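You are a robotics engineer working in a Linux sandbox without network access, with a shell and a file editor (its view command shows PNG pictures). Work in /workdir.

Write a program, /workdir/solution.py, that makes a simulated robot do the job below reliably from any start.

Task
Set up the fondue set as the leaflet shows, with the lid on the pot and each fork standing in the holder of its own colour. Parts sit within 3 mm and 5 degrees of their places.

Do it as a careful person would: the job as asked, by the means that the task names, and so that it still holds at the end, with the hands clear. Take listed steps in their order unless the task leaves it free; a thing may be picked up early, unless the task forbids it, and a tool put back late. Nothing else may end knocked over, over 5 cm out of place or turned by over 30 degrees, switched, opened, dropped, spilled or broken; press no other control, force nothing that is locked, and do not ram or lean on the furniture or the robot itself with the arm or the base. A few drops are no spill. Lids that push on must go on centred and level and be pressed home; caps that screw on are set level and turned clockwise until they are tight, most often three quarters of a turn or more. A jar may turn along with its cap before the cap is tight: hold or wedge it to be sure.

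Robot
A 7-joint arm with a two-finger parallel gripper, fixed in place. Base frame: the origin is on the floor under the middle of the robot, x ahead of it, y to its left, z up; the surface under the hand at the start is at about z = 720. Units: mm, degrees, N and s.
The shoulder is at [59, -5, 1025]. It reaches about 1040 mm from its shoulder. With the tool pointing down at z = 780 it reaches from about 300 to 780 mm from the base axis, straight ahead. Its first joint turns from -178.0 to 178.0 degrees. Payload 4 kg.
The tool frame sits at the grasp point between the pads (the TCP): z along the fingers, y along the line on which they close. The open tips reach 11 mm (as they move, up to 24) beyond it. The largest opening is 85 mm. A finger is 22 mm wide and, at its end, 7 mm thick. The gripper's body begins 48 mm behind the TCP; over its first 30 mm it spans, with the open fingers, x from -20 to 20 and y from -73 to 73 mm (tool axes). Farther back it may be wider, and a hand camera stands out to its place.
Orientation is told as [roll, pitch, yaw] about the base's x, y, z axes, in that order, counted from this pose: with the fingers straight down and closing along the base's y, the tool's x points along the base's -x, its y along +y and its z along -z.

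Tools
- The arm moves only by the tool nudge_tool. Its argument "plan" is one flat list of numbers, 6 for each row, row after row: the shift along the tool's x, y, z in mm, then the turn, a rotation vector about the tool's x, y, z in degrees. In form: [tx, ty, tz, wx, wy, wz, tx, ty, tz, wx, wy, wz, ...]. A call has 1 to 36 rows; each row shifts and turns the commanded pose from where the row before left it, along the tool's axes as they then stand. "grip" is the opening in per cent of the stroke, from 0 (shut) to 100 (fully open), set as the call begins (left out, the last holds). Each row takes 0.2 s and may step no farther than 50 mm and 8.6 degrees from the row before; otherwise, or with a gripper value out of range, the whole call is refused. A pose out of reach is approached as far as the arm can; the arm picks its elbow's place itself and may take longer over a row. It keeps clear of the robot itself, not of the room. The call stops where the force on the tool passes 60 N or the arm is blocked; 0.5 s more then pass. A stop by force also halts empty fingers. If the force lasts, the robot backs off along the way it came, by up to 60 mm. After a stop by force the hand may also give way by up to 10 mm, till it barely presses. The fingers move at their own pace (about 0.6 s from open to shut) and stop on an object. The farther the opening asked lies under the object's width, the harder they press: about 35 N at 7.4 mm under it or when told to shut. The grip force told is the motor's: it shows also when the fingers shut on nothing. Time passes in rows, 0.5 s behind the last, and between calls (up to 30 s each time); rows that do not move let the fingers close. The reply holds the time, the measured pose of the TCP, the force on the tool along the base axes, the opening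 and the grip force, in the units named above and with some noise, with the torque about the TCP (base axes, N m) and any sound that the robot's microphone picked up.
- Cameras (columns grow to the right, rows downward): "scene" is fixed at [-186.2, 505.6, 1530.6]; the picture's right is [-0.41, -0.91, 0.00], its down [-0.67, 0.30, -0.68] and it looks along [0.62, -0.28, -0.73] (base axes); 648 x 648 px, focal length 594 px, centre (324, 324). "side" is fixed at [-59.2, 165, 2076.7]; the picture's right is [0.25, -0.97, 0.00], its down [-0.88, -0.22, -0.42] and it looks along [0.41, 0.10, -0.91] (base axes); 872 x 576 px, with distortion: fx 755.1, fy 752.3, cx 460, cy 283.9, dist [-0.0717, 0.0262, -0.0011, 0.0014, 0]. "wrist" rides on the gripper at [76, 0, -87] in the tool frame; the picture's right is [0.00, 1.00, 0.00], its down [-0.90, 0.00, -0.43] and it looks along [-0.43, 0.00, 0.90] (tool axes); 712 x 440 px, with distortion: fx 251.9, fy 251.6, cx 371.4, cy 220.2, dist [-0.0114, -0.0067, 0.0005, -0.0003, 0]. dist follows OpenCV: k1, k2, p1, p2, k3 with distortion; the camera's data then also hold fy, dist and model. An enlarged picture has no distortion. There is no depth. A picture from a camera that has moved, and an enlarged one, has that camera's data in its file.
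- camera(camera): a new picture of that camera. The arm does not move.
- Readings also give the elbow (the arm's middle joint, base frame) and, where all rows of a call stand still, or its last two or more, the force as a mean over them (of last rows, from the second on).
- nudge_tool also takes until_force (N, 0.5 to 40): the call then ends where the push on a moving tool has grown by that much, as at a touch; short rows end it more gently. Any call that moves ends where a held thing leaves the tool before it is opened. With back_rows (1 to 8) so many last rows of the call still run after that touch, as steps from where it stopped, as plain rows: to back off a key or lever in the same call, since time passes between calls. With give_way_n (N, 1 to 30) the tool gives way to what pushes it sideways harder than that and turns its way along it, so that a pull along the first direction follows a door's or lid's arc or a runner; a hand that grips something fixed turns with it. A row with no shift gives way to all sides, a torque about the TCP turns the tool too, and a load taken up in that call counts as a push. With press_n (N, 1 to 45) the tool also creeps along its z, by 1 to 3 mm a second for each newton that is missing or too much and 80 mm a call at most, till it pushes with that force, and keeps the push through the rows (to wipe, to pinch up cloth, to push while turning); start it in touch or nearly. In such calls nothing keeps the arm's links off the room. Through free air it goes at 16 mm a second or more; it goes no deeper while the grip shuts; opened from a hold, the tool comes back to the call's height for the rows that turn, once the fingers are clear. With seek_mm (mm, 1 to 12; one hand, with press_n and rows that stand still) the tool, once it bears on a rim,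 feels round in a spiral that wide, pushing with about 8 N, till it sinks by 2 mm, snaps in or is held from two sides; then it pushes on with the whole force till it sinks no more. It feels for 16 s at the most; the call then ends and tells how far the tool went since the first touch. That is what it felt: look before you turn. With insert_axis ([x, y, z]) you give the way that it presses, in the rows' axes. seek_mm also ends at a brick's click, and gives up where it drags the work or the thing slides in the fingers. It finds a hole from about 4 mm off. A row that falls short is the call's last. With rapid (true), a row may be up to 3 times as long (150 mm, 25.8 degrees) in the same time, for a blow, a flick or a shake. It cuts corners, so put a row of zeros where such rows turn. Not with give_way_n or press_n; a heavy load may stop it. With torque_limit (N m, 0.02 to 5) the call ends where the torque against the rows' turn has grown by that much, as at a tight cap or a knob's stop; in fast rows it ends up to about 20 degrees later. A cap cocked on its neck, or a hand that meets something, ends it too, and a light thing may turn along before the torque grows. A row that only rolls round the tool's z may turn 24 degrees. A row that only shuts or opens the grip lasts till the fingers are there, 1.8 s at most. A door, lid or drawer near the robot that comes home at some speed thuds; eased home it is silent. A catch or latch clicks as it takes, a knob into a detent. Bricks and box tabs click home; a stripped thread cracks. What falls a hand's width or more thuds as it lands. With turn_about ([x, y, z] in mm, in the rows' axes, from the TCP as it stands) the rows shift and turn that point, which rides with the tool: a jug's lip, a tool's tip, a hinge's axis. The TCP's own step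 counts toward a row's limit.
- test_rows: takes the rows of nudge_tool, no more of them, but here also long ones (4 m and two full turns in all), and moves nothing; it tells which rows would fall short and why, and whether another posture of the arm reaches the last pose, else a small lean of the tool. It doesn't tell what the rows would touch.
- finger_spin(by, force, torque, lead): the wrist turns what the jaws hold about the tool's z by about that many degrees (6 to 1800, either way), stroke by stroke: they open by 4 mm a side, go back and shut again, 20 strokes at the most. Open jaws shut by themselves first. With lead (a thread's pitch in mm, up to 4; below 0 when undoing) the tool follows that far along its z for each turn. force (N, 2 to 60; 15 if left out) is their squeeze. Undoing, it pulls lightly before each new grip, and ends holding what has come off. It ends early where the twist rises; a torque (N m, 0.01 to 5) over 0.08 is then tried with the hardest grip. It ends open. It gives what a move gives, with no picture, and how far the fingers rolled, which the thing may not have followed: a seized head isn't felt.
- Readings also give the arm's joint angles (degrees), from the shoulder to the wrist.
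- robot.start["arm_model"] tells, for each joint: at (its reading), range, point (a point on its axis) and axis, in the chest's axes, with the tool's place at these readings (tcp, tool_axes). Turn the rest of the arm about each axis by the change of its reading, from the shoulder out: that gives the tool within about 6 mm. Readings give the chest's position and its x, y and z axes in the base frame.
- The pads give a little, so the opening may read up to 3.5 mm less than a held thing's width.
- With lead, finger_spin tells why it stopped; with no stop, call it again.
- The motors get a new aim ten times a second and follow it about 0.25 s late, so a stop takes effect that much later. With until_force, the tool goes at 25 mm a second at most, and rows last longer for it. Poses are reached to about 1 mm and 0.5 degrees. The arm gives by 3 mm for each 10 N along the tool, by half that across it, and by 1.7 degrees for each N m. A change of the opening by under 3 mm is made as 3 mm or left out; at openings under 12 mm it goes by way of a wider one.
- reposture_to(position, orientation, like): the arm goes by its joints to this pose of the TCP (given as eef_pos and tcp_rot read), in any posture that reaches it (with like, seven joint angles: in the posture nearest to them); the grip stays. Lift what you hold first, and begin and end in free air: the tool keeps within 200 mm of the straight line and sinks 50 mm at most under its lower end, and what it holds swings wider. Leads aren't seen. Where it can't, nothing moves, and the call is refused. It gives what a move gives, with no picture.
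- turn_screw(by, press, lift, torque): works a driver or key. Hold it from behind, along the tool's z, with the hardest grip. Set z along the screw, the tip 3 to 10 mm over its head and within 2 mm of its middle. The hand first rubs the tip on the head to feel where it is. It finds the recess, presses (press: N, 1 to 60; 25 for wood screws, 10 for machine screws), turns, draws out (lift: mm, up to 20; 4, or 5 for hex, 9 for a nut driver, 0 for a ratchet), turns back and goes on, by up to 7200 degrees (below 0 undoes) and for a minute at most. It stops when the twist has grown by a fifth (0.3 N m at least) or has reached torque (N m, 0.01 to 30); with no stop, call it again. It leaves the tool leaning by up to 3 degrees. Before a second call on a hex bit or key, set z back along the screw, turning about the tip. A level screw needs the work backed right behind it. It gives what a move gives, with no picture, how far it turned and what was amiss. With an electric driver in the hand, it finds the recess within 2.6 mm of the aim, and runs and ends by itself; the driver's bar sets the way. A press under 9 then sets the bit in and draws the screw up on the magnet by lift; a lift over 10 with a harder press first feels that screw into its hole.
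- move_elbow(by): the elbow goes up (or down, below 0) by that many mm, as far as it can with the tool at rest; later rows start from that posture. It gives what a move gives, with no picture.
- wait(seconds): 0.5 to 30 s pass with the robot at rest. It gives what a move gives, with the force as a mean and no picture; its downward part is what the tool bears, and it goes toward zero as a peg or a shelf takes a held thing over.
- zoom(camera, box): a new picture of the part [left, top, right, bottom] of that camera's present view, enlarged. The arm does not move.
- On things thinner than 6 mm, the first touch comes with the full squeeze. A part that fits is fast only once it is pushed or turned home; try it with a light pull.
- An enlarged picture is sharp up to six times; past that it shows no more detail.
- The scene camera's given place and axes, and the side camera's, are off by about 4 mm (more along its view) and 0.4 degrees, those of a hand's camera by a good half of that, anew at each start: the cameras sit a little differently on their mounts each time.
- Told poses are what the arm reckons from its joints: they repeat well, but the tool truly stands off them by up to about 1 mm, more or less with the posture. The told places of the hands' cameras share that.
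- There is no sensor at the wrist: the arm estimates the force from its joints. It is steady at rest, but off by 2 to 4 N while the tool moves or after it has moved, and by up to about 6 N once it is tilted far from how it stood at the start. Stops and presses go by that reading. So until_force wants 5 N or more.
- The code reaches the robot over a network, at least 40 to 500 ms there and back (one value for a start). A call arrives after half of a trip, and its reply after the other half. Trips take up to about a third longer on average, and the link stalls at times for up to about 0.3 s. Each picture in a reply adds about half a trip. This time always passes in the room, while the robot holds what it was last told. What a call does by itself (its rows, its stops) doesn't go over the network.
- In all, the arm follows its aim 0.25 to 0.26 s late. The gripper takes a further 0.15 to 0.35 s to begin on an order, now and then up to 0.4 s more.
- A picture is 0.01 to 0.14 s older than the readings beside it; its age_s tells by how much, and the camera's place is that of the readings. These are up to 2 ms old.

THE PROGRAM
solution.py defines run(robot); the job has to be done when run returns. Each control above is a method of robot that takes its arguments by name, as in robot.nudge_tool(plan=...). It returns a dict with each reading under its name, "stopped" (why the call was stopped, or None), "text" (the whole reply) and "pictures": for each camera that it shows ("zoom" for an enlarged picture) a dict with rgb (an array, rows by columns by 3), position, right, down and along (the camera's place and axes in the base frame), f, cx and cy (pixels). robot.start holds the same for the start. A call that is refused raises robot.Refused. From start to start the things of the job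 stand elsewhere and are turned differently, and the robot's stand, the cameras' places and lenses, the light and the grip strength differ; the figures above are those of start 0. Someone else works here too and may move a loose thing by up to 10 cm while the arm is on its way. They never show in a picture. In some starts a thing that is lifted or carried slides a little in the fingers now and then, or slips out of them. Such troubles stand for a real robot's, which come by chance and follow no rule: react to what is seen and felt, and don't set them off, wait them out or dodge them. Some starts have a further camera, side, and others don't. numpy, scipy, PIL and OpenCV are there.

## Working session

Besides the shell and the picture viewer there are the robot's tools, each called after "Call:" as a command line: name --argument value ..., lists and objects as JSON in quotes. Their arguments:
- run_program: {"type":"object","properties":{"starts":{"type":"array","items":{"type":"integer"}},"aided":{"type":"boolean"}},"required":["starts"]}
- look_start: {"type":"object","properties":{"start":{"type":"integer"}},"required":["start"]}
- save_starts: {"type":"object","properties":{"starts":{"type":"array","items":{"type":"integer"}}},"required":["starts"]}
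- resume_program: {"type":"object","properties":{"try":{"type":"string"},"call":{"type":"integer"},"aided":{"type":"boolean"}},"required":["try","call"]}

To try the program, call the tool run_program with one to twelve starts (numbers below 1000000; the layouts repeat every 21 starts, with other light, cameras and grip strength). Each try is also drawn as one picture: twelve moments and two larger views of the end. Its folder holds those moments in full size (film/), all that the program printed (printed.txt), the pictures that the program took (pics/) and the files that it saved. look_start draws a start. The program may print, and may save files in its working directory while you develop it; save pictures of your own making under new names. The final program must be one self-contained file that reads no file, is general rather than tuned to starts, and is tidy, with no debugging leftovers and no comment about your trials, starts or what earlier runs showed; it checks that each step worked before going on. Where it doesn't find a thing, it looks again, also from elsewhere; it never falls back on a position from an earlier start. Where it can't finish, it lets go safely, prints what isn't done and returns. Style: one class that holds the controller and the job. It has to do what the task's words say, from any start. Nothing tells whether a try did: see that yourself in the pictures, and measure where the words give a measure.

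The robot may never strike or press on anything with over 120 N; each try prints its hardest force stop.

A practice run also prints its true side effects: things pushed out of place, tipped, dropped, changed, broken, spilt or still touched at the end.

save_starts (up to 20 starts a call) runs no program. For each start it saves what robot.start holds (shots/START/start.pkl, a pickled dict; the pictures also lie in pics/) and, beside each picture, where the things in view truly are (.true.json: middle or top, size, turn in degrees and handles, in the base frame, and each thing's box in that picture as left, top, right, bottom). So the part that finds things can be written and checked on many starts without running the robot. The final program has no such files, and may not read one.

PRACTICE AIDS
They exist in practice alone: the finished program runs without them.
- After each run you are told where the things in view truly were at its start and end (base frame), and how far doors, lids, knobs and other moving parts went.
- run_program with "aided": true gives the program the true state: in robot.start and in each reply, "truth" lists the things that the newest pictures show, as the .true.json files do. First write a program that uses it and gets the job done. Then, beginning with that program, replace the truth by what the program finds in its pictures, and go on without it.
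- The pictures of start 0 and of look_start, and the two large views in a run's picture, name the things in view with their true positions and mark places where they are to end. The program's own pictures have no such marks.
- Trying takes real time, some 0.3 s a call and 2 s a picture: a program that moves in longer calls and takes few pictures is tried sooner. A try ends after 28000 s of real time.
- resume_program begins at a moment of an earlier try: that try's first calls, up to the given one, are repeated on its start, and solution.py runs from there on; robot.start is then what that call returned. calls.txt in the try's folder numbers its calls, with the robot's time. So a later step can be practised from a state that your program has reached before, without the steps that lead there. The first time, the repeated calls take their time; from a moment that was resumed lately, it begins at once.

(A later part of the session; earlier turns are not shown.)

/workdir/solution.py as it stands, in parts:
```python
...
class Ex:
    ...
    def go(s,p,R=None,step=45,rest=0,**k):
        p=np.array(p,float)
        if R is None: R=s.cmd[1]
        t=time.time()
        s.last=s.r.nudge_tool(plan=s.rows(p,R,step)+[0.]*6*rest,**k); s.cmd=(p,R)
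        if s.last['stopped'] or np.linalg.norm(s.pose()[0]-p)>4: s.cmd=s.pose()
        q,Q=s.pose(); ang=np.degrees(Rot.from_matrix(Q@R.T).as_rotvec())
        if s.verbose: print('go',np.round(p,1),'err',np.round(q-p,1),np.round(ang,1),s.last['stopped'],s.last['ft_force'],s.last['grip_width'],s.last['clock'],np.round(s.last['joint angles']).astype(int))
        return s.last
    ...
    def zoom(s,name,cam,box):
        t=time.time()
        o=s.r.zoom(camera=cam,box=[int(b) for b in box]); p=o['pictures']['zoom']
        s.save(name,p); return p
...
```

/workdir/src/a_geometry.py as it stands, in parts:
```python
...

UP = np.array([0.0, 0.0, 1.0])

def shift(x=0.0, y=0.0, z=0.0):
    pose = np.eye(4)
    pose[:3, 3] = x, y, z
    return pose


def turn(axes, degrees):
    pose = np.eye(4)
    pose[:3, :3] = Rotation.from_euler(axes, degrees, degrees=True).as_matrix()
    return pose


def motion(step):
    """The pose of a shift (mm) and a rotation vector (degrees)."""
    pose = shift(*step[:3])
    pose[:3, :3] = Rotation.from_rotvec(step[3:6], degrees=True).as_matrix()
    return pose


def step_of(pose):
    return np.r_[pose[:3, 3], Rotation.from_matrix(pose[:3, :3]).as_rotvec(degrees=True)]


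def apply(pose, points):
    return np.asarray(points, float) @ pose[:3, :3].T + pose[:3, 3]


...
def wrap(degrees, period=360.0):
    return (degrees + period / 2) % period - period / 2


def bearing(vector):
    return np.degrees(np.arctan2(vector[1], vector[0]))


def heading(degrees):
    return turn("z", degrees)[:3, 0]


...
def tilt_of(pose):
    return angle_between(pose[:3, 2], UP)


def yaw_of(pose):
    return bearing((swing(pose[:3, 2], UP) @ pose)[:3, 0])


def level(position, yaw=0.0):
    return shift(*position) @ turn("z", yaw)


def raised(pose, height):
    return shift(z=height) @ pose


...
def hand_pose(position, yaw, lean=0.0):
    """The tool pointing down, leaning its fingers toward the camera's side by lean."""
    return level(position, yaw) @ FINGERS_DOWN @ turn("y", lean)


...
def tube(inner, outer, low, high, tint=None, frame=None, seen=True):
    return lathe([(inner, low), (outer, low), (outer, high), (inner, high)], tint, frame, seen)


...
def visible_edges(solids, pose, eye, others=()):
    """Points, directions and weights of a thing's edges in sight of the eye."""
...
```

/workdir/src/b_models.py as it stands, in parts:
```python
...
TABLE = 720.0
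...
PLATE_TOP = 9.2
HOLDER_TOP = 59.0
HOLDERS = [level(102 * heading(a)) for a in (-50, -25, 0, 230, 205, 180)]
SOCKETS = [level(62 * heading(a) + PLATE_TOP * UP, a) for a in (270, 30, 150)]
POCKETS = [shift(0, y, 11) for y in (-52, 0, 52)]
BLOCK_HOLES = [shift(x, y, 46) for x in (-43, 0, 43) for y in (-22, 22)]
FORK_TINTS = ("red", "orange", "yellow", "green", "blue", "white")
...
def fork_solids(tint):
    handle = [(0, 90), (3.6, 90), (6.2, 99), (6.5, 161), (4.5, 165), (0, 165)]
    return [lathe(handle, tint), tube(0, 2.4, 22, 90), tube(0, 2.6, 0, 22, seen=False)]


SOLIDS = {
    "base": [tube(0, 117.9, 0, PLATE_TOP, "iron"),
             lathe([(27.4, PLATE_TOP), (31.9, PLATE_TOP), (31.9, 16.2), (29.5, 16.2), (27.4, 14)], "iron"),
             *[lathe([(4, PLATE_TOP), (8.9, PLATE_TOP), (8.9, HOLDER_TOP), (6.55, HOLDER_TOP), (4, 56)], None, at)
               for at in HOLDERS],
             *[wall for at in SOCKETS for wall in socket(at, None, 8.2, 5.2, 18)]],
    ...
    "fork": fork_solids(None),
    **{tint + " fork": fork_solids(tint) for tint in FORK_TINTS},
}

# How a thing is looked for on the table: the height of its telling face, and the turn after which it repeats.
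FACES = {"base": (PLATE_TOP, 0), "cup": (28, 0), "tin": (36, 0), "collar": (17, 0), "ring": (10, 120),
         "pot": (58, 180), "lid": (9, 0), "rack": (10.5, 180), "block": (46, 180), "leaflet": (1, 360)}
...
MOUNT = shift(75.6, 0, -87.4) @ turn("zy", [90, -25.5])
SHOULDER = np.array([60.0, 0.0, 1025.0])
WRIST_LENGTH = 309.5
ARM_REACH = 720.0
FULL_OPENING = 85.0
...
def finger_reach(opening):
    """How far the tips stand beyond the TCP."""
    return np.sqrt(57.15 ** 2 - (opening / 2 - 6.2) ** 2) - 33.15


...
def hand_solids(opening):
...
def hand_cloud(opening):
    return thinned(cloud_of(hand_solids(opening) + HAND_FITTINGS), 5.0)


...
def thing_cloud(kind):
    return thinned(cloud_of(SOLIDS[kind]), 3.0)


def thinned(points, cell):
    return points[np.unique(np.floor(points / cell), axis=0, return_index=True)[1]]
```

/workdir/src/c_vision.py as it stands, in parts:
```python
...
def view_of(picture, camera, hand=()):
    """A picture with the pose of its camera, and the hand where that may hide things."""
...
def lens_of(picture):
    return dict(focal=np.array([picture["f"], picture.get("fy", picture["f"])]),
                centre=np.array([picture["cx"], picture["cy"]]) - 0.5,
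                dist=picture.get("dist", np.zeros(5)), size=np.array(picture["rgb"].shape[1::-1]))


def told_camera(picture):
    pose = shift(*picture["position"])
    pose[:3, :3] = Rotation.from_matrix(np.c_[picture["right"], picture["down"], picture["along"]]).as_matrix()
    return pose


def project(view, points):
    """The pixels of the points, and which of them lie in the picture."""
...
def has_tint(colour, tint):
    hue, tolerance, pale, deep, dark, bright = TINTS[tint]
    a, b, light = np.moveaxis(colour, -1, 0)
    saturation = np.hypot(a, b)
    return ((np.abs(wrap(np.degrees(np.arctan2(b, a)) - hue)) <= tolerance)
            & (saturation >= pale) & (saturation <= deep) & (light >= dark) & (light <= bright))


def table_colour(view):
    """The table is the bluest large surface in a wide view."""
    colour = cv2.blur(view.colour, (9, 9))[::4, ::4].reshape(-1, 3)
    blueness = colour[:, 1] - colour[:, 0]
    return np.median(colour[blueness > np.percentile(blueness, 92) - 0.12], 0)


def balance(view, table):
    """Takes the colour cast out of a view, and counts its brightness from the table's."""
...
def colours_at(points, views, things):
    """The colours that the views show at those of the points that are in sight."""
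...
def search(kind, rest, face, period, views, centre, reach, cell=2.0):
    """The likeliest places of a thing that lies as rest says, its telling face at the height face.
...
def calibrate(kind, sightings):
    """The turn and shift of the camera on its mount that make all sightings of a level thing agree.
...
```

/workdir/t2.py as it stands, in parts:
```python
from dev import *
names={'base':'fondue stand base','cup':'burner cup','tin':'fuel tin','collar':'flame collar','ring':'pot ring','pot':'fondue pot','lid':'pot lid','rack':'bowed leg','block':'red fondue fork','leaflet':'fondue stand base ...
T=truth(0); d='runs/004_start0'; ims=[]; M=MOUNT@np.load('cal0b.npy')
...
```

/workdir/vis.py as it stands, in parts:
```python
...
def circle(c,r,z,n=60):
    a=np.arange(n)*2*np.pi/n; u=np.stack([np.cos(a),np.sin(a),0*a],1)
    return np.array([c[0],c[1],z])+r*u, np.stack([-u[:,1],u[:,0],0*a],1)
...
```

View /workdir/v/a.png

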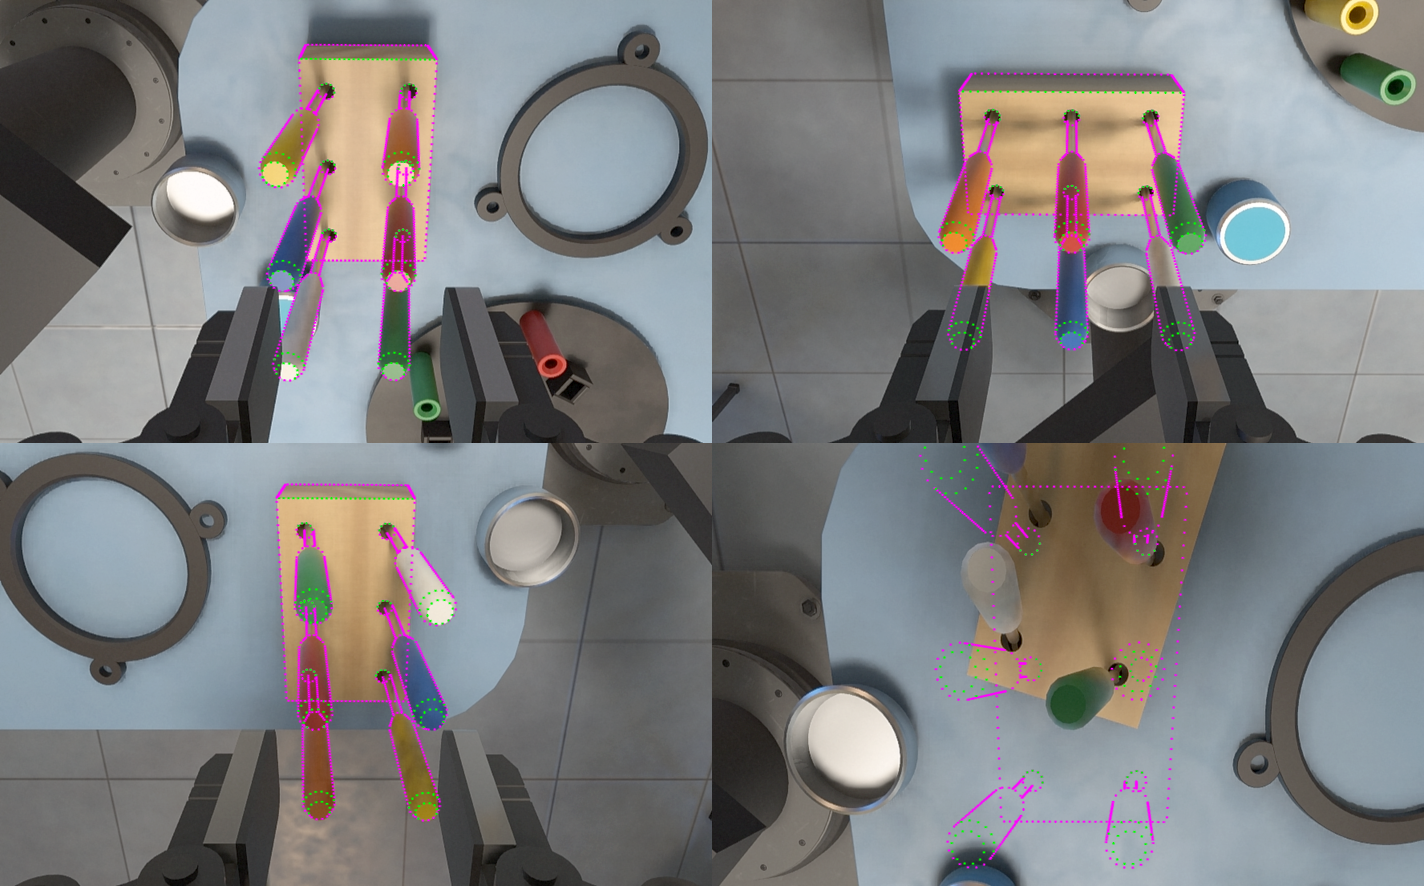

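```bash
cd /workdir && python3 - <<'E'
s=open('src/b_models.py').read()
s=s.replace('''    **{tint + " fork": fork_solids(tint) for tint in FORK_TINTS},
}
''','''    **{tint + " fork": fork_solids(tint) for tint in FORK_TINTS},
}
LEGS = ("first leg", "second leg", "third leg")
SOLIDS.update(dict.fromkeys(LEGS, SOLIDS["leg"]))
''')
s=s.replace('''def thinned(points, cell):''','''def kind_of(name):
    return name.split()[-1]


def thinned(points, cell):''')
s=s.rstrip()+'''


def handling(grasps, width, opening, standoff, depth, spin):
    """How a part is handled: the tool's poses in its frame, its width in the grip, the opening and the distance
    from which it is approached, how deep it goes into its seat, and the turn after which it fits the seat again.
    """
    return SimpleNamespace(grasps=grasps, width=width, opening=opening, standoff=standoff, depth=depth, spin=spin)


def pinch(point, yaw, lean, width):
    """The tool's pose with the lowest corner of its fingertips at the height of the point."""
    tips = np.array(point) + 11 * abs(np.sin(np.radians(lean))) * UP
    return hand_pose(tips, yaw, lean) @ shift(z=8 - finger_reach(width)) @ shift(z=-8)


def across(tips, width, leans=(0, 12, 24)):
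    return [pinch(tips * UP, yaw, lean, width) for yaw in range(0, 360, 15) for lean in leans]


def by_wall(radius, tips, width, angles):
    return [pinch(radius * heading(a) + tips * UP, a + side, lean, width)
            for a in angles for side in (-90, 90) for lean in (-24, -12, 0, 12, 24)]


HANDLING = {
    "cup": handling(across(11, 54), 54, 76, 45, 7, 15),
    "tin": handling(across(26.5, 45), 45, 70, 40, 25, 15),
    "collar": handling(across(2.5, 53), 53, 76, 45, 13, 30),
    "leg": handling([hand_pose([12, 0, 84], yaw, lean) for yaw, lean in
                     ((0, 0), (0, -10), (0, -20), (0, -30), (180, 0), (180, 20), (180, 30))], 10, 28, 55, 18, 360),
    "ring": handling(by_wall(58, 1.5, 13, [lug + a for lug in (30, 150, 270) for a in range(30, 91, 10)]),
                     14, 36, 45, 13, 120),
    "pot": handling(by_wall(64.3, 31, 5, [side + a for side in (0, 180) for a in range(40, 141, 10)]),
                    5, 30, 60, 6, 180),
    "lid": handling(across(22, 30), 30, 56, 45, 6, 15),
    "fork": handling(across(128, 13, [0]), 13, 28, 60, 50, 15),
}

# What carries each part, and the part's pose on it.
SEATS = {"cup": ("base", shift(z=PLATE_TOP)), "tin": ("cup", shift(z=3.5)), "collar": ("tin", shift(z=24.3)),
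         **{name: ("base", at) for name, at in zip(LEGS, SOCKETS[1:] + SOCKETS[:1])},
         "ring": ("base", shift(z=PLATE_TOP + 85)), "pot": ("ring", level(4 * UP, 90)), "lid": ("pot", shift(z=56))}


'''
s=s.replace("@ shift(z=8 - finger_reach(width)) @ shift(z=-8)","@ shift(z=-finger_reach(width))")
open('src/b_models.py','w').write(s)
E
cat > src/d_job.py <<'E'
# ---------------------------------------------------------------- the arm's ways

CRUISE = TABLE + 235
ROOMY = 25.0


def azimuth(position):
    return bearing(position - SHOULDER)


def distance_out(position):
    return norm((position - SHOULDER)[:2])


def polar(angle, distance, height):
    return np.r_[(SHOULDER + distance * heading(angle))[:2], height]


def twist_of(tool):
    """The wrist's roll from the middle of its range, where the camera is on the far side."""
    return wrap(yaw_of(tool @ FINGERS_DOWN) + 180 - azimuth(tool[:3, 3]))


def overreach(tool):
    """How far the tool has to come toward the robot to be in reach."""
    wrist = apply(tool, [0, 0, -WRIST_LENGTH]) - SHOULDER
    return norm(wrist[:2]) - np.sqrt(max(ARM_REACH ** 2 - wrist[2] ** 2, 0))


def in_reach(tool):
    return shift(*-max(overreach(tool) + 5, 0) * heading(azimuth(tool[:3, 3]))) @ tool


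def line(start, end, pace):
    """Poses on the straight way, no farther apart than pace or a row's turn."""
    step = step_of(inv(start) @ end)
    count = int(max(1, np.ceil(norm(step[:3]) / pace), np.ceil(norm(step[3:]) / 8)))
    return [start @ motion(step * (k + 1) / count) for k in range(count)]


def arc(start, end, roll):
    """Poses on the way round the robot, the wrist rolling by roll."""
    ends = [np.array([azimuth(pose[:3, 3]), distance_out(pose[:3, 3]), pose[2, 3]]) for pose in (start, end)]
    change = np.r_[wrap(ends[1][0] - ends[0][0]), (ends[1] - ends[0])[1:]]
    yaw, spin = yaw_of(start @ FINGERS_DOWN), roll + change[0]
    first, last = inv(level(start[:3, 3], yaw)) @ start, inv(level(end[:3, 3], yaw + spin)) @ end
    lean = step_of(inv(first) @ last)
    count = int(max(1, np.ceil(norm(end[:3, 3] - start[:3, 3]) / 25), np.ceil((abs(spin) + norm(lean)) / 7.5)))
    return [level(polar(*(ends[0] + share * change)), yaw + share * spin) @ first @ motion(share * lean)
            for share in np.arange(1, count + 1) / count]


def viewpoint(target, twist=0.0, lean=0.0, height=CRUISE):
    """The tool's pose at that height from which the camera sees the target past the fingers."""
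    tool = hand_pose(height * UP, azimuth(target) - 180 + twist, lean)
    eye, ray = apply(tool, MOUNT[:3, 3]), tool[:3, :3] @ [-0.15, 0, 1]
    return shift(*(target - eye - ray * (target[2] - eye[2]) / ray[2])) @ tool


def middle_of(name, pose):
    cloud = thing_cloud(name)
    return apply(pose, (cloud.min(0) + cloud.max(0)) / 2)


def misfit(name, pose, seat):
    """How far a part stands off its seat, in mm and degrees."""
    offset, spin = inv(seat) @ pose, HANDLING[kind_of(name)].spin
    twisted = abs(wrap(yaw_of(offset), spin)) if spin > 30 else 0.0
    return norm(offset[:3, 3]), max(tilt_of(offset), twisted)


# ---------------------------------------------------------------- the job


class FondueSetter:
    def __init__(self, robot):
        self.robot, self.reading = robot, robot.start
        self.mount, self.lens = MOUNT, lens_of(robot.start["pictures"]["wrist"])
        self.table_colour = None
        self.poses, self.seats, self.done = {}, dict(SEATS), []
        self.held, self.hold = None, None
        self.shots = 0  # DEV

    def log(self, *words):  # DEV
        print(f"{self.reading['clock']:6.1f}", *[np.round(w, 2) if isinstance(w, (float, np.ndarray, np.floating)) else w for w in words])  # DEV
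  # DEV
    def draw(self, tag, views, items):  # DEV
        for view in views:  # DEV
            self.shots += 1  # DEV
            im = (255 * (view.rgb / 255.) ** 0.7).astype(np.uint8)  # DEV
            for name, pose in items:  # DEV
                points = visible_edges(SOLIDS[name], pose, view.camera[:3, 3], view.hand)[0]  # DEV
                pixels, inside = project(view, points)  # DEV
                for u in pixels[inside]:  # DEV
                    cv2.circle(im, tuple(int(round(c * 16)) for c in u), 8, (255, 0, 255), -1, cv2.LINE_AA, 4)  # DEV
            stem = f"d{self.shots:03d}_{tag.replace(' ', '_')}"  # DEV
            cv2.imwrite(stem + ".jpg", im[..., ::-1])  # DEV
            pickle.dump(dict(picture={**view.picture, 'rgb': cv2.imencode('.png', view.rgb)[1]}, camera=view.camera, tool=view.tool, width=view.width, items=items, poses=dict(self.poses), table=self.table_colour), open(stem + ".pkl", "wb"))  # DEV
  # DEV
    def truly(self, name):  # DEV
        word = name.split()[0] + " fondue fork" if kind_of(name) == "fork" else kind_of(name)  # DEV
        rows = [t for t in self.reading.get("truth", []) if t["name"].endswith(word)]  # DEV
        if rows and name in self.poses:  # DEV
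            pose = self.tool() @ self.hold if name == self.held else self.poses[name]  # DEV
            mid = middle_of(name, pose)  # DEV
            t = min(rows, key=lambda t: norm(t["centre"] - mid))  # DEV
            return f"TRUE-mine {np.round(t['centre'] - mid, 1)} tilt {t['tilt']}/{tilt_of(pose):.1f}"  # DEV
        return ""  # DEV
  # DEV
    # ------------------------------------------------------------ moving

    def tool(self):
        return shift(*self.reading["eef_pos"]) @ turn("xyz", self.reading["tcp_rot"]) @ FINGERS_DOWN

    def width(self):
        return self.reading["grip_width"]

    def rows(self, path, pace):
        poses = [self.tool()]
        for pose in path:
            poses += line(poses[-1], pose, pace)
        return np.array([step_of(inv(a) @ b) for a, b in zip(poses, poses[1:])])

    def move(self, path, pace=45.0, **options):
        """Moves the tool through the poses. Returns whether it got through without a stop."""
        rows = np.vstack([self.rows(path, pace), np.zeros(6)])
        for part in np.array_split(rows, -(-len(rows) // 36)):
            self.reading = self.robot.nudge_tool(plan=part.ravel().tolist(), **options)
            if self.reading["stopped"]:
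                self.log("   STOP", self.reading["stopped"], self.reading["eef_pos"], self.reading["ft_force"], self.width())  # DEV
                return False
        return True

    def settle(self, goal):
        """Takes out what is left of the way to the goal."""
        for _ in range(3):
            error = step_of(inv(self.tool()) @ goal)
            if norm(error[:3]) < 0.5 and norm(error[3:]) < 0.3 or not self.move([goal], 15):
                return

    def grip(self, opening):
        self.reading = self.robot.nudge_tool(plan=[0.0] * 6, grip=100 * min(opening / FULL_OPENING, 1))

    def obstacles(self, *skipped):
        clouds = [apply(pose, thing_cloud(name)) for name, pose in self.poses.items() if name not in skipped]
        return cKDTree(np.vstack([SHOULDER, *clouds]))

    def gap(self, obstacles, cloud, tools):
        """The least room that the cloud, riding on the tool, has at those poses."""
        points = np.vstack([apply(tool, cloud) for tool in tools])
        return min(obstacles.query(points, distance_upper_bound=ROOMY)[0].min(), ROOMY)

    def load(self):
        """The hand and what it holds, as points in the tool's frame."""
        hand = hand_cloud(round(self.width()))
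        return np.vstack([hand, apply(self.hold, thing_cloud(self.held))]) if self.held else hand

    def roll_to(self, goal):
        """By how much the wrist rolls on its way to the goal, within its range."""
        joint = self.reading["joint angles"][6]
        return twist_of(goal) - joint - wrap(twist_of(self.tool()) - joint)

    def route(self, goal):
        """The lowest way up, round and down to the goal that keeps clear of all things."""
        start, cloud, obstacles = self.tool(), self.load(), self.obstacles(self.held)
        hang = -min(apply(shift(*-tool[:3, 3]) @ tool, cloud)[:, 2].min() for tool in (start, goal))
        wanted = min(self.gap(obstacles, cloud, [start, goal]), 18.0) - 2
        lowest = TABLE + 80 + hang if self.held else CRUISE
        best = -1, []
        for height in np.arange(lowest, TABLE + 400, 20):
            first, last = (raised(tool, max(height - tool[2, 3], 0)) for tool in (start, goal))
            path = line(start, first, 30) + arc(first, last, self.roll_to(goal)) + line(last, goal, 30)
            path = [in_reach(tool) for tool in path[:-1]] + [goal]
            room = self.gap(obstacles, cloud, path)
            if room > best[0]:
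                best = room, path
            if room >= wanted:
                break
        self.log("   route", round(height), "room", best[0], "wanted", wanted) if best[0] < wanted else 0  # DEV
        return best[1]

    def travel(self, goal):
        """Goes to the goal clear of all things. Returns whether the tool got there."""
        for _ in range(2):
            if not self.move(self.route(goal)):
                return False
            error = step_of(inv(self.tool()) @ goal)
            if norm(error[:3]) < 10 and norm(error[3:]) < 4:
                return True
            self.log("   SHORT", error, self.reading["joint angles"])  # DEV
        return False

    def unfold(self, angle):
        """Brings the arm into its working posture, high over the table."""
        tool = self.tool()
        self.move([raised(tool, max(TABLE + 400 - tool[2, 3], 0))], grip=100)
        try:
            self.reading = self.robot.reposture_to(position=polar(angle, 430, TABLE + 400).tolist(),
                                                   orientation=[0, 0, wrap(angle - 180)],
                                                   like=[angle, 20, 0, 70, 0, 90, 0])
        except self.robot.Refused:
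            self.travel(hand_pose(polar(angle, 430, TABLE + 400), angle - 180))

    # ------------------------------------------------------------ looking

    def look(self, points=None):
        """A picture of the hand's camera, enlarged to the points."""
        box = self.frame_round(points) if points is not None else None
        if box is None:
            self.reading = self.robot.camera(camera="wrist")
        else:
            self.reading = self.robot.zoom(camera="wrist", box=box)
        picture = self.reading["pictures"]["wrist" if box is None else "zoom"]
        tool = told_camera(picture) @ inv(MOUNT)
        tool[:3, 3] = self.reading["eef_pos"]
        view = view_of(picture, tool @ self.mount, [(hand_solids(round(self.width())), tool)])
        view.tool = tool
        view.picture, view.width = picture, self.width()  # DEV
        if self.table_colour is None:
            self.table_colour = table_colour(view)
        return balance(view, self.table_colour)

    def frame_round(self, points):
        pixels, inside = project(SimpleNamespace(camera=self.tool() @ self.mount, **self.lens), points)
        if not inside.any():
            return None
        size = self.lens["size"]
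        low, high = pixels[inside].min(0) - 12, pixels[inside].max(0) + 12
        half = size / 2 * np.clip(np.max((high - low) / size), 1 / 6, 1)
        centre = np.clip((low + high) / 2, half, size - half)
        return [int(round(value)) for value in (*(centre - half), *(centre + half))]

    def look_at(self, *names):
        return self.look(np.vstack([apply(self.poses[name], thing_cloud(name)) for name in names]))

    def others(self, *names):
        return [(SOLIDS[name], pose) for name, pose in self.poses.items() if name not in (*names, "leaflet")]

    def views_of(self, names, sides=(-70, 70)):
        """Enlarged pictures of the things from several sides."""
        target = middle_of(names[0], self.poses[names[0]])
        obstacles, cloud, views = self.obstacles(), self.load(), []
        for side in sides:
            options = [in_reach(viewpoint(target, twist, lean, height) @ shift(y=side))
                       for height in (CRUISE, CRUISE + 50, CRUISE + 110) for lean in (0, 20, 35) for twist in (0,)]
            self.travel(max(options, key=lambda tool: self.gap(obstacles, cloud, [tool])
                            - 0.2 * max(280 - distance_out(tool[:3, 3]), 0)))
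            views.append(self.look_at(*names))
        return views

    # ------------------------------------------------------------ finding the things

    def base_guesses(self):
        """Places where the base may stand: as the fixed cameras show it, then as a sweep of the hand's does."""
        found = []
        for name, picture in self.robot.start["pictures"].items():
            if name != "wrist":
                view = view_of(picture, told_camera(picture))
                found += search("base", shift(z=TABLE), TABLE + PLATE_TOP, 0, [balance(view, table_colour(view))],
                                (300, 0), 640, 4.0)[:2]
        for score, pose in sorted(found, key=lambda pair: -pair[0]):
            if 300 < distance_out(pose[:3, 3]) < 750:
                yield pose[:3, 3]
        for angle in (0, 40, -40, 80, -80):
            self.travel(hand_pose(polar(angle, 430, TABLE + 400), angle - 180, 20))
            yield search("base", shift(z=TABLE), TABLE + PLATE_TOP, 0, [self.look()],
                         polar(angle, 530, 0), 380, 4.0)[0][1][:3, 3]

    def find_base(self):
        """Finds the base and the colours of its holders, and measures on it how the camera sits on the hand."""
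        for count, place in enumerate(self.base_guesses()):
            if count == 0:
                self.unfold(azimuth(place))
            self.travel(in_reach(viewpoint(place, 0, 15, CRUISE + 60)))
            self.table_colour = None
            self.look()
            view = self.look(apply(shift(*place), thing_cloud("base") * 1.2))
            guess = search("base", shift(z=TABLE), TABLE + HOLDER_TOP, 360, [view], place, 170, 1.5)[0][1]
            pose, support = fit("base", guess, [view], [4, 4, 2, 0.4, 0.4, 3], reach=9)
            self.log("base", pose[:3, 3], yaw_of(pose), support)  # DEV
            self.draw("base", [view], [("base", pose)])  # DEV
            if support > 0.4:
                break
        else:
            raise RuntimeError("the base is not to be found")
        self.poses["base"] = pose
        views, sightings = [view], [(view.camera, pose)]
        for twist, height in ((135, CRUISE + 50), (45, CRUISE - 15), (-45, CRUISE + 50), (-135, CRUISE - 15)):
            self.travel(in_reach(viewpoint(pose[:3, 3], twist, 0, height)))
            views.append(self.look_at("base"))
            seen, support = fit("base", pose, views[-1:], [4, 4, 2, 0.4, 0.4, 2], reach=12)
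            if support > 0.4:
                sightings.append((views[-1].camera, seen))
        correction, self.poses["base"], left = calibrate("base", sightings)
        self.log("calibrated", len(sightings), step_of(correction), self.poses["base"][:3, 3], left)  # DEV
        self.mount = self.mount @ correction
        for view in views:
            view.camera = view.tool @ self.mount
        walls = [apply(self.poses["base"] @ at, tube(8.8, 8.9, 20, HOLDER_TOP).skin) for at in HOLDERS]
        for at, tint in zip(HOLDERS, self.tints_of(walls, views, self.others())):
            self.seats[tint + " fork"] = "base", at @ shift(z=PLATE_TOP)

    def tints_of(self, surfaces, views, things):
        """Shares the six tints out among six surfaces."""
        colours = [colours_at(points, views, things) for points in surfaces]
        shares = np.array([[has_tint(seen, tint).sum() / (len(seen) + 1) for tint in FORK_TINTS] for seen in colours])
        chosen = linear_sum_assignment(-shares)
        self.log("tints", [FORK_TINTS[k] for k in chosen[1]], shares[chosen], (shares.sum(1) - shares[chosen]))  # DEV
        return [FORK_TINTS[k] for k in chosen[1]]

    def survey(self):
        """Wide pictures of the table round the base."""
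        base, views = self.poses["base"][:3, 3], []
        for offset in (-30, 0, 30):
            angle = azimuth(base) + offset
            self.travel(hand_pose(polar(angle, distance_out(base) - 100, TABLE + 410), angle - 180, 20))
            views.append(self.look())
        return views

    def overlaps(self, name, pose):
        centre = middle_of(name, pose)[:2]
        return any(norm(apply(other, thing_cloud(thing))[:, :2] - centre, axis=1).min() < 15
                   or norm(other[:2, 3] - centre) < 60 and thing == "ring"
                   for thing, other in self.poses.items() if thing != name)

    def spot(self, name, views, centre, reach):
        """The likeliest pose of a thing that stands on the table, and how well the views bear it out."""
        face, period = FACES[name]
        table, options = self.poses["base"][2, 3], [(0.0, None)]
        for score, guess in search(name, shift(z=table), table + face, period or 30 * (name == "collar"), views, centre, reach + 40):
            if norm(guess[:2, 3] - centre[:2]) < reach and not self.overlaps(name, guess) and len(options) < 4:
                pose, support = fit(name, guess, views, [2, 2, 0.3, 0.1, 0.1, 3], self.others(name))
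                options.append((np.sqrt(max(score, 0) * support), pose))
        self.log("spot", name, [(round(float(a), 2), np.round(p[:2, 3]).tolist()) for a, p in options[1:]])  # DEV
        return max(options, key=lambda option: option[0])

    def find_things(self):
        views, base = self.survey(), self.poses["base"][:3, 3]
        for name in ("pot", "lid", "ring", "block", "rack", "tin", "collar", "cup"):
            score, pose = self.spot(name, views, base, 420)
            if pose is None:
                raise RuntimeError(f"the {name} is not to be found")
            self.poses[name] = pose
        self.poses["leaflet"] = search("leaflet", shift(z=TABLE), TABLE + 1, 360, views, base, 560, 4.0)[0][1]
        self.draw("survey", views, list(self.poses.items()))  # DEV
        self.find_legs()
        self.find_forks()

    def find_legs(self):
        rack = self.poses["rack"]
        self.poses.update({name: rack @ pocket for name, pocket in zip(LEGS, POCKETS)})
        views = self.views_of(["rack", *LEGS])
        rack = fit("rack", rack, views, [3, 3, 0.3, 0.1, 0.1, 2])[0]
        ways = [[fit("leg", way @ pocket @ turn("y", 4), views, [1, 0.7, 0.7, 1.5, 3, 1.5], [(SOLIDS["rack"], rack)])
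                 for pocket in POCKETS] for way in (rack, rack @ turn("z", 180))]
        legs = max(ways, key=lambda way: sum(support for _, support in way))
        self.log("legs", np.array([[s for _, s in way] for way in ways]).ravel())  # DEV
        self.poses.update({name: pose for name, (pose, _) in zip(LEGS, legs)}, rack=rack)
        self.draw("legs", views, [(name, self.poses[name]) for name in ("rack", *LEGS)])  # DEV

    def find_forks(self):
        block, names = self.poses["block"], [tint + " fork" for tint in FORK_TINTS]
        self.poses.update({name: block @ hole @ shift(z=-40) for name, hole in zip(names, BLOCK_HOLES)})
        views = self.views_of(["block", *names], (-110, 0, 110))
        block = fit("block", block, views, [3, 3, 0.3, 0.1, 0.1, 2])[0]
        forks = [fit("fork", block @ hole @ shift(z=-40), views, [0.7, 0.7, 0.5, 3.5, 3.5, 0.01],
                     [(SOLIDS["block"], block)], block @ hole @ shift(z=-20), 16) for hole in BLOCK_HOLES]
        self.log("forks", np.array([s for _, s in forks]))  # DEV
        things = [(SOLIDS["fork"], pose) for pose, _ in forks]
        tints = self.tints_of([apply(pose, SOLIDS["fork"][0].skin) for pose, _ in forks], views, things)
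        self.poses.update({tint + " fork": pose for tint, (pose, _) in zip(tints, forks)}, block=block)
        self.draw("forks", views, [(name, self.poses[name]) for name in ("block", *names)])  # DEV

    def refit(self, name, views, slack, reach=6.0, frame=None):
        pose, support = fit(name, self.poses[name], views, slack, self.others(name), frame, reach)
        self.log("  fit", name, step_of(inv(self.poses[name]) @ pose), "support", support)  # DEV
        self.draw(name, views, [(name, pose)])  # DEV
        if support > 0.25:
            self.poses[name] = pose
        return support > 0.25

    # ------------------------------------------------------------ handling the parts

    def seat_of(self, name):
        carrier, place = self.seats[name]
        return level(self.poses[carrier][:3, 3], yaw_of(self.poses["base"])) @ place

    def rating(self, tool, part, obstacles, opening):
        """How well the hand can work at this pose."""
        if overreach(tool) > -5:
            return -1000.0
        room = self.gap(obstacles, hand_cloud(opening), [tool @ shift(z=-part.standoff * k) for k in (0, 0.5, 1)])
        return (room - 4 * max(8 - room, 0) - 0.25 * tilt_of(tool @ FINGERS_DOWN) - 0.01 * abs(twist_of(tool))
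                - 0.4 * max(abs(twist_of(tool)) - 155, 0) - 0.2 * max(overreach(tool) + 30, 0))

    def best_spin(self, name, hold):
        """Of the turns in which the part fits its seat, the handiest, and its rating."""
        part, seat, obstacles = HANDLING[kind_of(name)], self.seat_of(name), self.obstacles(name)
        return max((self.rating(seat @ turn("z", spin) @ inv(hold), part, obstacles, part.width + 12), spin)
                   for spin in range(0, 360, part.spin))

    def best_grasp(self, name):
        part, obstacles = HANDLING[kind_of(name)], self.obstacles(name)
        ratings = [self.rating(self.poses[name] @ grasp, part, obstacles, part.opening) for grasp in part.grasps]
        handy = np.argsort(ratings)[::-1][:40 if part.spin > 30 else 3]
        hidden = [12 * (kind_of(name) == "leg" and part.grasps[k][0, 0] > 0) for k in handy]
        totals = [ratings[k] + self.best_spin(name, inv(part.grasps[k]))[0] - h for k, h in zip(handy, hidden)]
        k = handy[np.argmax(totals)]
        self.log("grasp", name, "rating", ratings[k], max(totals) - ratings[k], "twist", twist_of(self.poses[name] @ part.grasps[k]), "lean", tilt_of(self.poses[name] @ part.grasps[k] @ FINGERS_DOWN))  # DEV
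        return part.grasps[k]

    def pick(self, name):
        """Grasps a part and lifts it. Returns whether it is in the hand."""
        kind, part, grasp = kind_of(name), HANDLING[kind_of(name)], self.best_grasp(name)
        self.grip(part.opening)
        if not self.travel(self.poses[name] @ grasp @ shift(z=-part.standoff)):
            return False
        slack = {"leg": [1, 1, 0.5, 1.5, 2, 1.5], "fork": [1, 1, 0.5, 3, 3, 0.01]}.get(kind, [3, 3, 0.3, 0.2, 0.2, 3])
        if not self.refit(name, [self.look_at(name)], slack, 9):
            return False
        self.log("  ", self.truly(name))  # DEV
        goal = self.poses[name] @ grasp
        self.settle(goal @ shift(z=-part.standoff))
        if not self.move([goal], 5, until_force=10):
            self.move([self.tool() @ shift(z=-part.standoff)], 15)
            return False
        self.settle(goal)
        self.grip(0)
        self.log("  gripped", self.width(), step_of(inv(goal) @ self.tool()), self.reading["ft_force"])  # DEV
        if abs(self.width() - part.width) > 4:
            self.grip(part.opening)
            self.move([self.tool() @ shift(z=-part.standoff)], 15)
            return False
        self.held, self.hold = name, inv(self.tool()) @ self.poses[name]
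        way = self.poses[name][:3, 2] * {"fork": 52, "leg": 22}.get(kind, 20)
        return self.move([in_reach(shift(*way) @ self.tool())], 8)

    def measure_hold(self):
        """Measures how the part sits between the fingers. Returns whether it is seen there."""
        self.poses[self.held] = self.tool() @ self.hold
        view = self.look_at(self.held)
        pose, support = fit(self.held, view.tool @ self.hold, [view], [3, 1, 3, 2, 4, 2], (), view.tool, 8)
        self.log("  hold", step_of(inv(view.tool) @ pose @ inv(self.hold)), "foot", (inv(view.tool) @ pose)[:3, 3] - self.hold[:3, 3], "support", support, self.width())  # DEV
        self.draw("held " + self.held, [view], [(self.held, pose)])  # DEV
        if support > 0.25:
            self.hold, self.poses[self.held] = inv(view.tool) @ pose, pose
        self.log("  ", self.truly(self.held))  # DEV
        return support > 0.25

    def check_base(self):
        """Measures the base anew from where the hand is; what it carries follows it."""
        before = self.poses["base"]
        self.refit("base", [self.look_at("base")], [1, 1, 0.5, 0.05, 0.05, 0.5], 4)
        for name in self.done:
            self.poses[name] = self.poses["base"] @ inv(before) @ self.poses[name]

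    def place(self, name):
        """Carries the held part to its seat and lowers it in. Returns whether it went home."""
        part, spin = HANDLING[kind_of(name)], self.best_spin(name, self.hold)[1]

        def tool_at(height):
            return raised(self.seat_of(name) @ turn("z", spin) @ inv(self.hold), height)

        if not self.travel(tool_at(part.depth + 22)):
            return False
        for _ in range(3):
            self.measure_hold()
            self.check_base()
            self.move([tool_at(part.depth + 6)], 8)
            self.settle(tool_at(part.depth + 6))
            self.move([tool_at(-3)], 3, until_force=15)
            miss = step_of(inv(self.seat_of(name) @ turn("z", spin)) @ self.tool() @ self.hold)
            self.log("  lowered", miss, self.reading["ft_force"], self.reading["wrist_torque"], self.reading["joint angles"][6])  # DEV
            if miss[2] < 2.5:
                return True
            self.move([raised(self.tool(), part.depth + 22 - miss[2])], 8)
        return False

    def let_go(self):
        part = HANDLING[kind_of(self.held)]
        self.poses[self.held] = self.tool() @ self.hold
        self.held = None
        self.grip(part.width + 12)
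        self.move([self.tool() @ shift(z=-part.standoff)], 12)

    def install(self, name):
        for _ in range(3):
            if not self.pick(name):
                raise RuntimeError(f"the {name} could not be picked up")
            self.measure_hold()
            if not self.place(name):
                raise RuntimeError(f"the {name} did not go home")
            self.let_go()
            lean = 3 if kind_of(name) == "fork" else 1.5
            seen = self.refit(name, [self.look_at(name)], [1, 1, 1.5, lean, lean, 1.5], 9)
            self.log("placed", name, step_of(inv(self.seat_of(name)) @ self.poses[name]), self.truly(name))  # DEV
            self.done.append(name)
            return

    def run(self):
        try:
            self.find_base()
            self.find_things()
            for name in self.seats:
                self.install(name)
        except RuntimeError as trouble:
            print("Stopped:", trouble)
        self.move([in_reach(raised(self.tool(), 120))])


def run(robot):
    FondueSetter(robot).run()
E
cat > build.py <<'E'
import glob,sys
s=''.join(open(f).read() for f in sorted(glob.glob('src/[a-z]_*.py')))
if 'final' in sys.argv: s=''.join(l for l in s.splitlines(True) if not l.rstrip().endswith('# DEV'))
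else: s=s.replace('UP = np.array','np.set_printoptions(precision=2, suppress=True, linewidth=200)\nUP = np.array',1)
compile(s,'solution.py','exec'); open('solution.py','w').write(s); print(len(s.splitlines()),'lines')
E
python3 build.py && python3 -c "
import time;t=time.time();import solution;print(time.time()-t, len(solution.hand_cloud(30)),len(solution.thing_cloud('base')),len(solution.thing_cloud('leaflet')))"
```

```text
1196 lines
0.5037517547607422 5329 13537 2644
```

Call:
run_program --starts '[0]' --aided true

```text
start 0: the program crashed; ended at 12 s after 4 calls; force stops 0; side effects: none; picture: runs/010_start0/film.png
truly, at the start (base frame, mm): fondue stand base middle [479.0, 316.0, 749.0], turned -45.0 degrees; burner cup middle [179.0, 298.0, 734.0], turned -131.0 degrees; fuel tin middle [272.0, 278.0, 738.0], turned -45.0 degrees; flame collar middle [386.0, 113.0, 728.0], turned 76.0 degrees; bowed leg middle [443.0, 624.0, 781.0], turned 40.0 degrees; bowed leg middle [476.0, 584.0, 781.0], turned 40.0 degrees; bowed leg middle [510.0, 545.0, 781.0], turned 40.0 degrees; pot ring middle [342.0, 484.0, 725.0], turned -23.0 degrees; fondue pot middle [706.0, 185.0, 751.0], turned 53.0 degrees; pot lid middle [563.0, 28.0, 740.0], turned -28.0 degrees; red fondue fork middle [242.0, 407.0, 808.0], turned -45.0 degrees; yellow fondue fork middle [181.0, 407.0, 808.0], turned -45.0 degrees; green fondue fork middle [272.0, 377.0, 808.0], turned -45.0 degrees; blue fondue fork middle [211.0, 376.0, 808.0], turned -45.0 degrees; white fondue fork middle [241.0, 346.0, 808.0], turned -45.0 degrees; orange fondue fork middle [212.0, 438.0, 808.0], turned -45.0 degrees
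truly, at the end (base frame, mm): fondue stand base middle [479.0, 316.0, 749.0], turned -45.0 degrees; burner cup middle [179.0, 298.0, 734.0], turned -131.0 degrees; fuel tin middle [272.0, 278.0, 738.0], turned -45.0 degrees; flame collar middle [386.0, 113.0, 728.0], turned 76.0 degrees; bowed leg middle [443.0, 624.0, 781.0], turned 40.0 degrees; bowed leg middle [476.0, 584.0, 781.0], turned 40.0 degrees; bowed leg middle [510.0, 545.0, 781.0], turned 40.0 degrees; pot ring middle [342.0, 484.0, 725.0], turned -23.0 degrees; fondue pot middle [706.0, 185.0, 751.0], turned 53.0 degrees; pot lid middle [563.0, 28.0, 740.0], turned -28.0 degrees; red fondue fork middle [242.0, 407.0, 808.0], turned -45.0 degrees; yellow fondue fork middle [181.0, 407.0, 808.0], turned -45.0 degrees; green fondue fork middle [272.0, 377.0, 808.0], turned -45.0 degrees; blue fondue fork middle [211.0, 376.0, 808.0], turned -45.0 degrees; white fondue fork middle [241.0, 346.0, 808.0], turned -45.0 degrees; orange fondue fork middle [212.0, 438.0, 808.0], turned -45.0 degrees
Traceback (most recent call last):
  File "solution.py", line 1196, in run
    FondueSetter(robot).run()
    ~~~~~~~~~~~~~~~~~~~~~~~^^
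  File "solution.py", line 1186, in run
    self.find_base()
    ~~~~~~~~~~~~~~^^
  File "solution.py", line 960, in find_base
    self.look()
    ~~~~~~~~~^^
  File "solution.py", line 899, in look
    tool[:3, 3] = self.reading["eef_pos"]
                  ~~~~~~~~~~~~^^^^^^^^^^^
KeyError: 'eef_pos'
```

```bash
cd /workdir && python3 - <<'E'
s=open('src/d_job.py').read()
s=s.replace('''        if box is None:
            self.reading = self.robot.camera(camera="wrist")
        else:
            self.reading = self.robot.zoom(camera="wrist", box=box)
        picture = self.reading["pictures"]["wrist" if box is None else "zoom"]
''','''        reply = self.robot.zoom(camera="wrist", box=box) if box else self.robot.camera(camera="wrist")
        picture = reply["pictures"]["zoom" if box else "wrist"]
        self.truth = reply.get("truth", [])  # DEV
''')
s=s.replace('self.reading.get("truth", []) if t','self.truth if t')
open('src/d_job.py','w').write(s)
E
python3 build.py
```

```text
1194 lines
```

Call:
run_program --starts '[0]' --aided true

```text
start 0: the program ran to its end; ended at 646 s after 363 calls; force stops 0; side effects: none; picture: runs/011_start0/film.png
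truly, at the start (base frame, mm): fondue stand base middle [479.0, 316.0, 749.0], turned -45.0 degrees; burner cup middle [179.0, 298.0, 734.0], turned -131.0 degrees; fuel tin middle [272.0, 278.0, 738.0], turned -45.0 degrees; flame collar middle [386.0, 113.0, 728.0], turned 76.0 degrees; bowed leg middle [443.0, 624.0, 781.0], turned 40.0 degrees; bowed leg middle [476.0, 584.0, 781.0], turned 40.0 degrees; bowed leg middle [510.0, 545.0, 781.0], turned 40.0 degrees; pot ring middle [342.0, 484.0, 725.0], turned -23.0 degrees; fondue pot middle [706.0, 185.0, 751.0], turned 53.0 degrees; pot lid middle [563.0, 28.0, 740.0], turned -28.0 degrees; red fondue fork middle [242.0, 407.0, 808.0], turned -45.0 degrees; yellow fondue fork middle [181.0, 407.0, 808.0], turned -45.0 degrees; green fondue fork middle [272.0, 377.0, 808.0], turned -45.0 degrees; blue fondue fork middle [211.0, 376.0, 808.0], turned -45.0 degrees; white fondue fork middle [241.0, 346.0, 808.0], turned -45.0 degrees; orange fondue fork middle [212.0, 438.0, 808.0], turned -45.0 degrees
truly, at the end (base frame, mm): fondue stand base middle [479.0, 316.0, 749.0], turned -45.0 degrees; burner cup middle [478.0, 316.0, 743.0], turned 153.0 degrees; fuel tin middle [477.0, 316.0, 751.0], turned -30.0 degrees; flame collar middle [477.0, 316.0, 765.0], turned 105.0 degrees; bowed leg middle [428.0, 266.0, 778.0], turned -135.0 degrees; bowed leg middle [460.0, 385.0, 778.0], turned 105.0 degrees; bowed leg middle [548.0, 298.0, 778.0], turned -15.0 degrees; pot ring middle [472.0, 310.0, 819.0], turned -45.0 degrees; fondue pot middle [478.0, 316.0, 849.0], turned 45.0 degrees; pot lid middle [478.0, 316.0, 894.0], turned 2.0 degrees; red fondue fork middle [408.0, 392.0, 811.0], turned -13.0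 degrees; yellow fondue fork middle [381.0, 355.0, 811.0], turned 30.0 degrees; green fondue fork middle [373.0, 307.0, 812.0], turned 0.0 degrees; blue fondue fork middle [467.0, 212.0, 812.0], turned 91.0 degrees; white fondue fork middle [514.0, 220.0, 811.0], turned -120.0 degrees; orange fondue fork middle [550.0, 244.0, 811.0], turned -135.0 degrees
ipped 12.9 [-0.24  0.26  0.66 -0.39  0.21  0.02] [0.4, -2.1, 0.1]
 558.2   hold [-4.18  0.58  4.09 -0.17  2.3   0.01] foot [1.9  1.04 3.98] support 0.7 12.9
 558.2    TRUE-mine [-1.8  0.4  5.2] tilt 5/5.4
 561.6   hold [ 0.12  0.02 -0.17 -0.03  0.38 -0.  ] foot [ 1.15  0.1  -0.18] support 0.69 12.9
 561.6    TRUE-mine [-0.9 -0.3  5.5] tilt 3/0.2
 561.6   fit base [ 0.06  0.18  0.46 -0.02 -0.03 -0.04] support 0.71
 569.8   lowered [-0.   -0.14 -2.43 -0.11  0.12  0.09] [-0.1, -0.9, -0.8] [0.22, 0.15, 0.01] 120.2
 573.4   fit green fork [-0.84 -0.17  3.49 -0.01  3.43 -0.  ] support 0.83
 573.4 placed green fork [   0.37    0.81    1.07    4.12    1.88 -134.86] TRUE-mine [ 0.2 -0.4  0.6] tilt 3/3.6
 573.4 grasp yellow fork rating 23.58 10.18 twist -28.91 lean 4.52
 581.3   fit yellow fork [-0.05  0.   -0.28 -0.34  0.03  0.  ] support 0.8
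 581.3    TRUE-mine [-0.5 -0.3  1.6] tilt 5/4.9
 592.7   gripped 12.9 [-0.41 -0.19 -0.31 -0.13  0.24  0.19] [1.1, -1.3, 0.0]
 595.0   hold [-1.55 -0.23  1.38 -0.11  0.53 -0.  ] foot [-0.13  0.06  1.38] support 0.71 12.9
 595.0    TRUE-mine [-0.2  0.5  3.9] tilt 5/5.4
 600.6   hold [-3.34  0.34  2.96  0.12  2.54 -0.03] foot [3.47 0.02 2.82] support 0.63 12.9
 600.6    TRUE-mine [0.1 0.6 6.2] tilt 1/2.4
 600.6   fit base [-0.22  0.13 -0.68  0.    0.   -0.04] support 0.66
 607.6   lowered [-0.14  0.98 -3.51  0.06  0.06  0.04] [0.8, -0.8, -0.2] [0.35, 0.25, 0.11] 66.2
 610.7   fit yellow fork [ 0.18  0.04  4.33  3.88 -0.48  0.  ] support 0.82
 610.7 placed yellow fork [   0.97   -0.3     0.81    2.39   -3.9  -104.92] TRUE-mine [ 0.2 -0.8  0.5] tilt 4/4.0
 610.7 grasp red fork rating 23.84 9.65 twist -6.24 lean 4.4
 616.7   fit red fork [-0.12  0.45 -0.4  -0.41 -0.04 -0.  ] support 0.82
 616.7    TRUE-mine [-0.7 -0.5  1.8] tilt 5/4.8
 624.9   gripped 12.9 [ 0.1  -0.14 -0.15  0.08 -0.26 -0.06] [1.3, -2.1, -1.2]
 627.2   hold [-3.76  0.21  3.02  0.14  1.88  0.  ] foot [ 1.24 -0.16  2.92] support 0.71 12.9
 627.2    TRUE-mine [0.5 0.9 5.4] tilt 5/6.6
 630.5   hold [-0.28 -0.02  0.19  0.05  0.51  0.01] foot [ 1.09 -0.16  0.16] support 0.64 12.9
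 630.5    TRUE-mine [-0.1  1.4  5.6] tilt 2/0.5
 630.5   fit base [ 0.37  0.05  0.63  0.03 -0.01 -0.12] support 0.65
 640.7   lowered [-0.68 -0.1  -2.69 -0.06  0.08  0.26] [-0.3, -1.5, -0.8] [0.45, 0.08, 0.2] 40.8
 643.9   fit red fork [ 0.42 -0.34  2.9   2.57 -0.06 -0.  ] support 0.79
 643.9 placed red fork [   0.01    0.5     0.22    0.91   -3.27 -149.71] TRUE-mine [-0.1 -0.5  0.4] tilt 3/2.5
```

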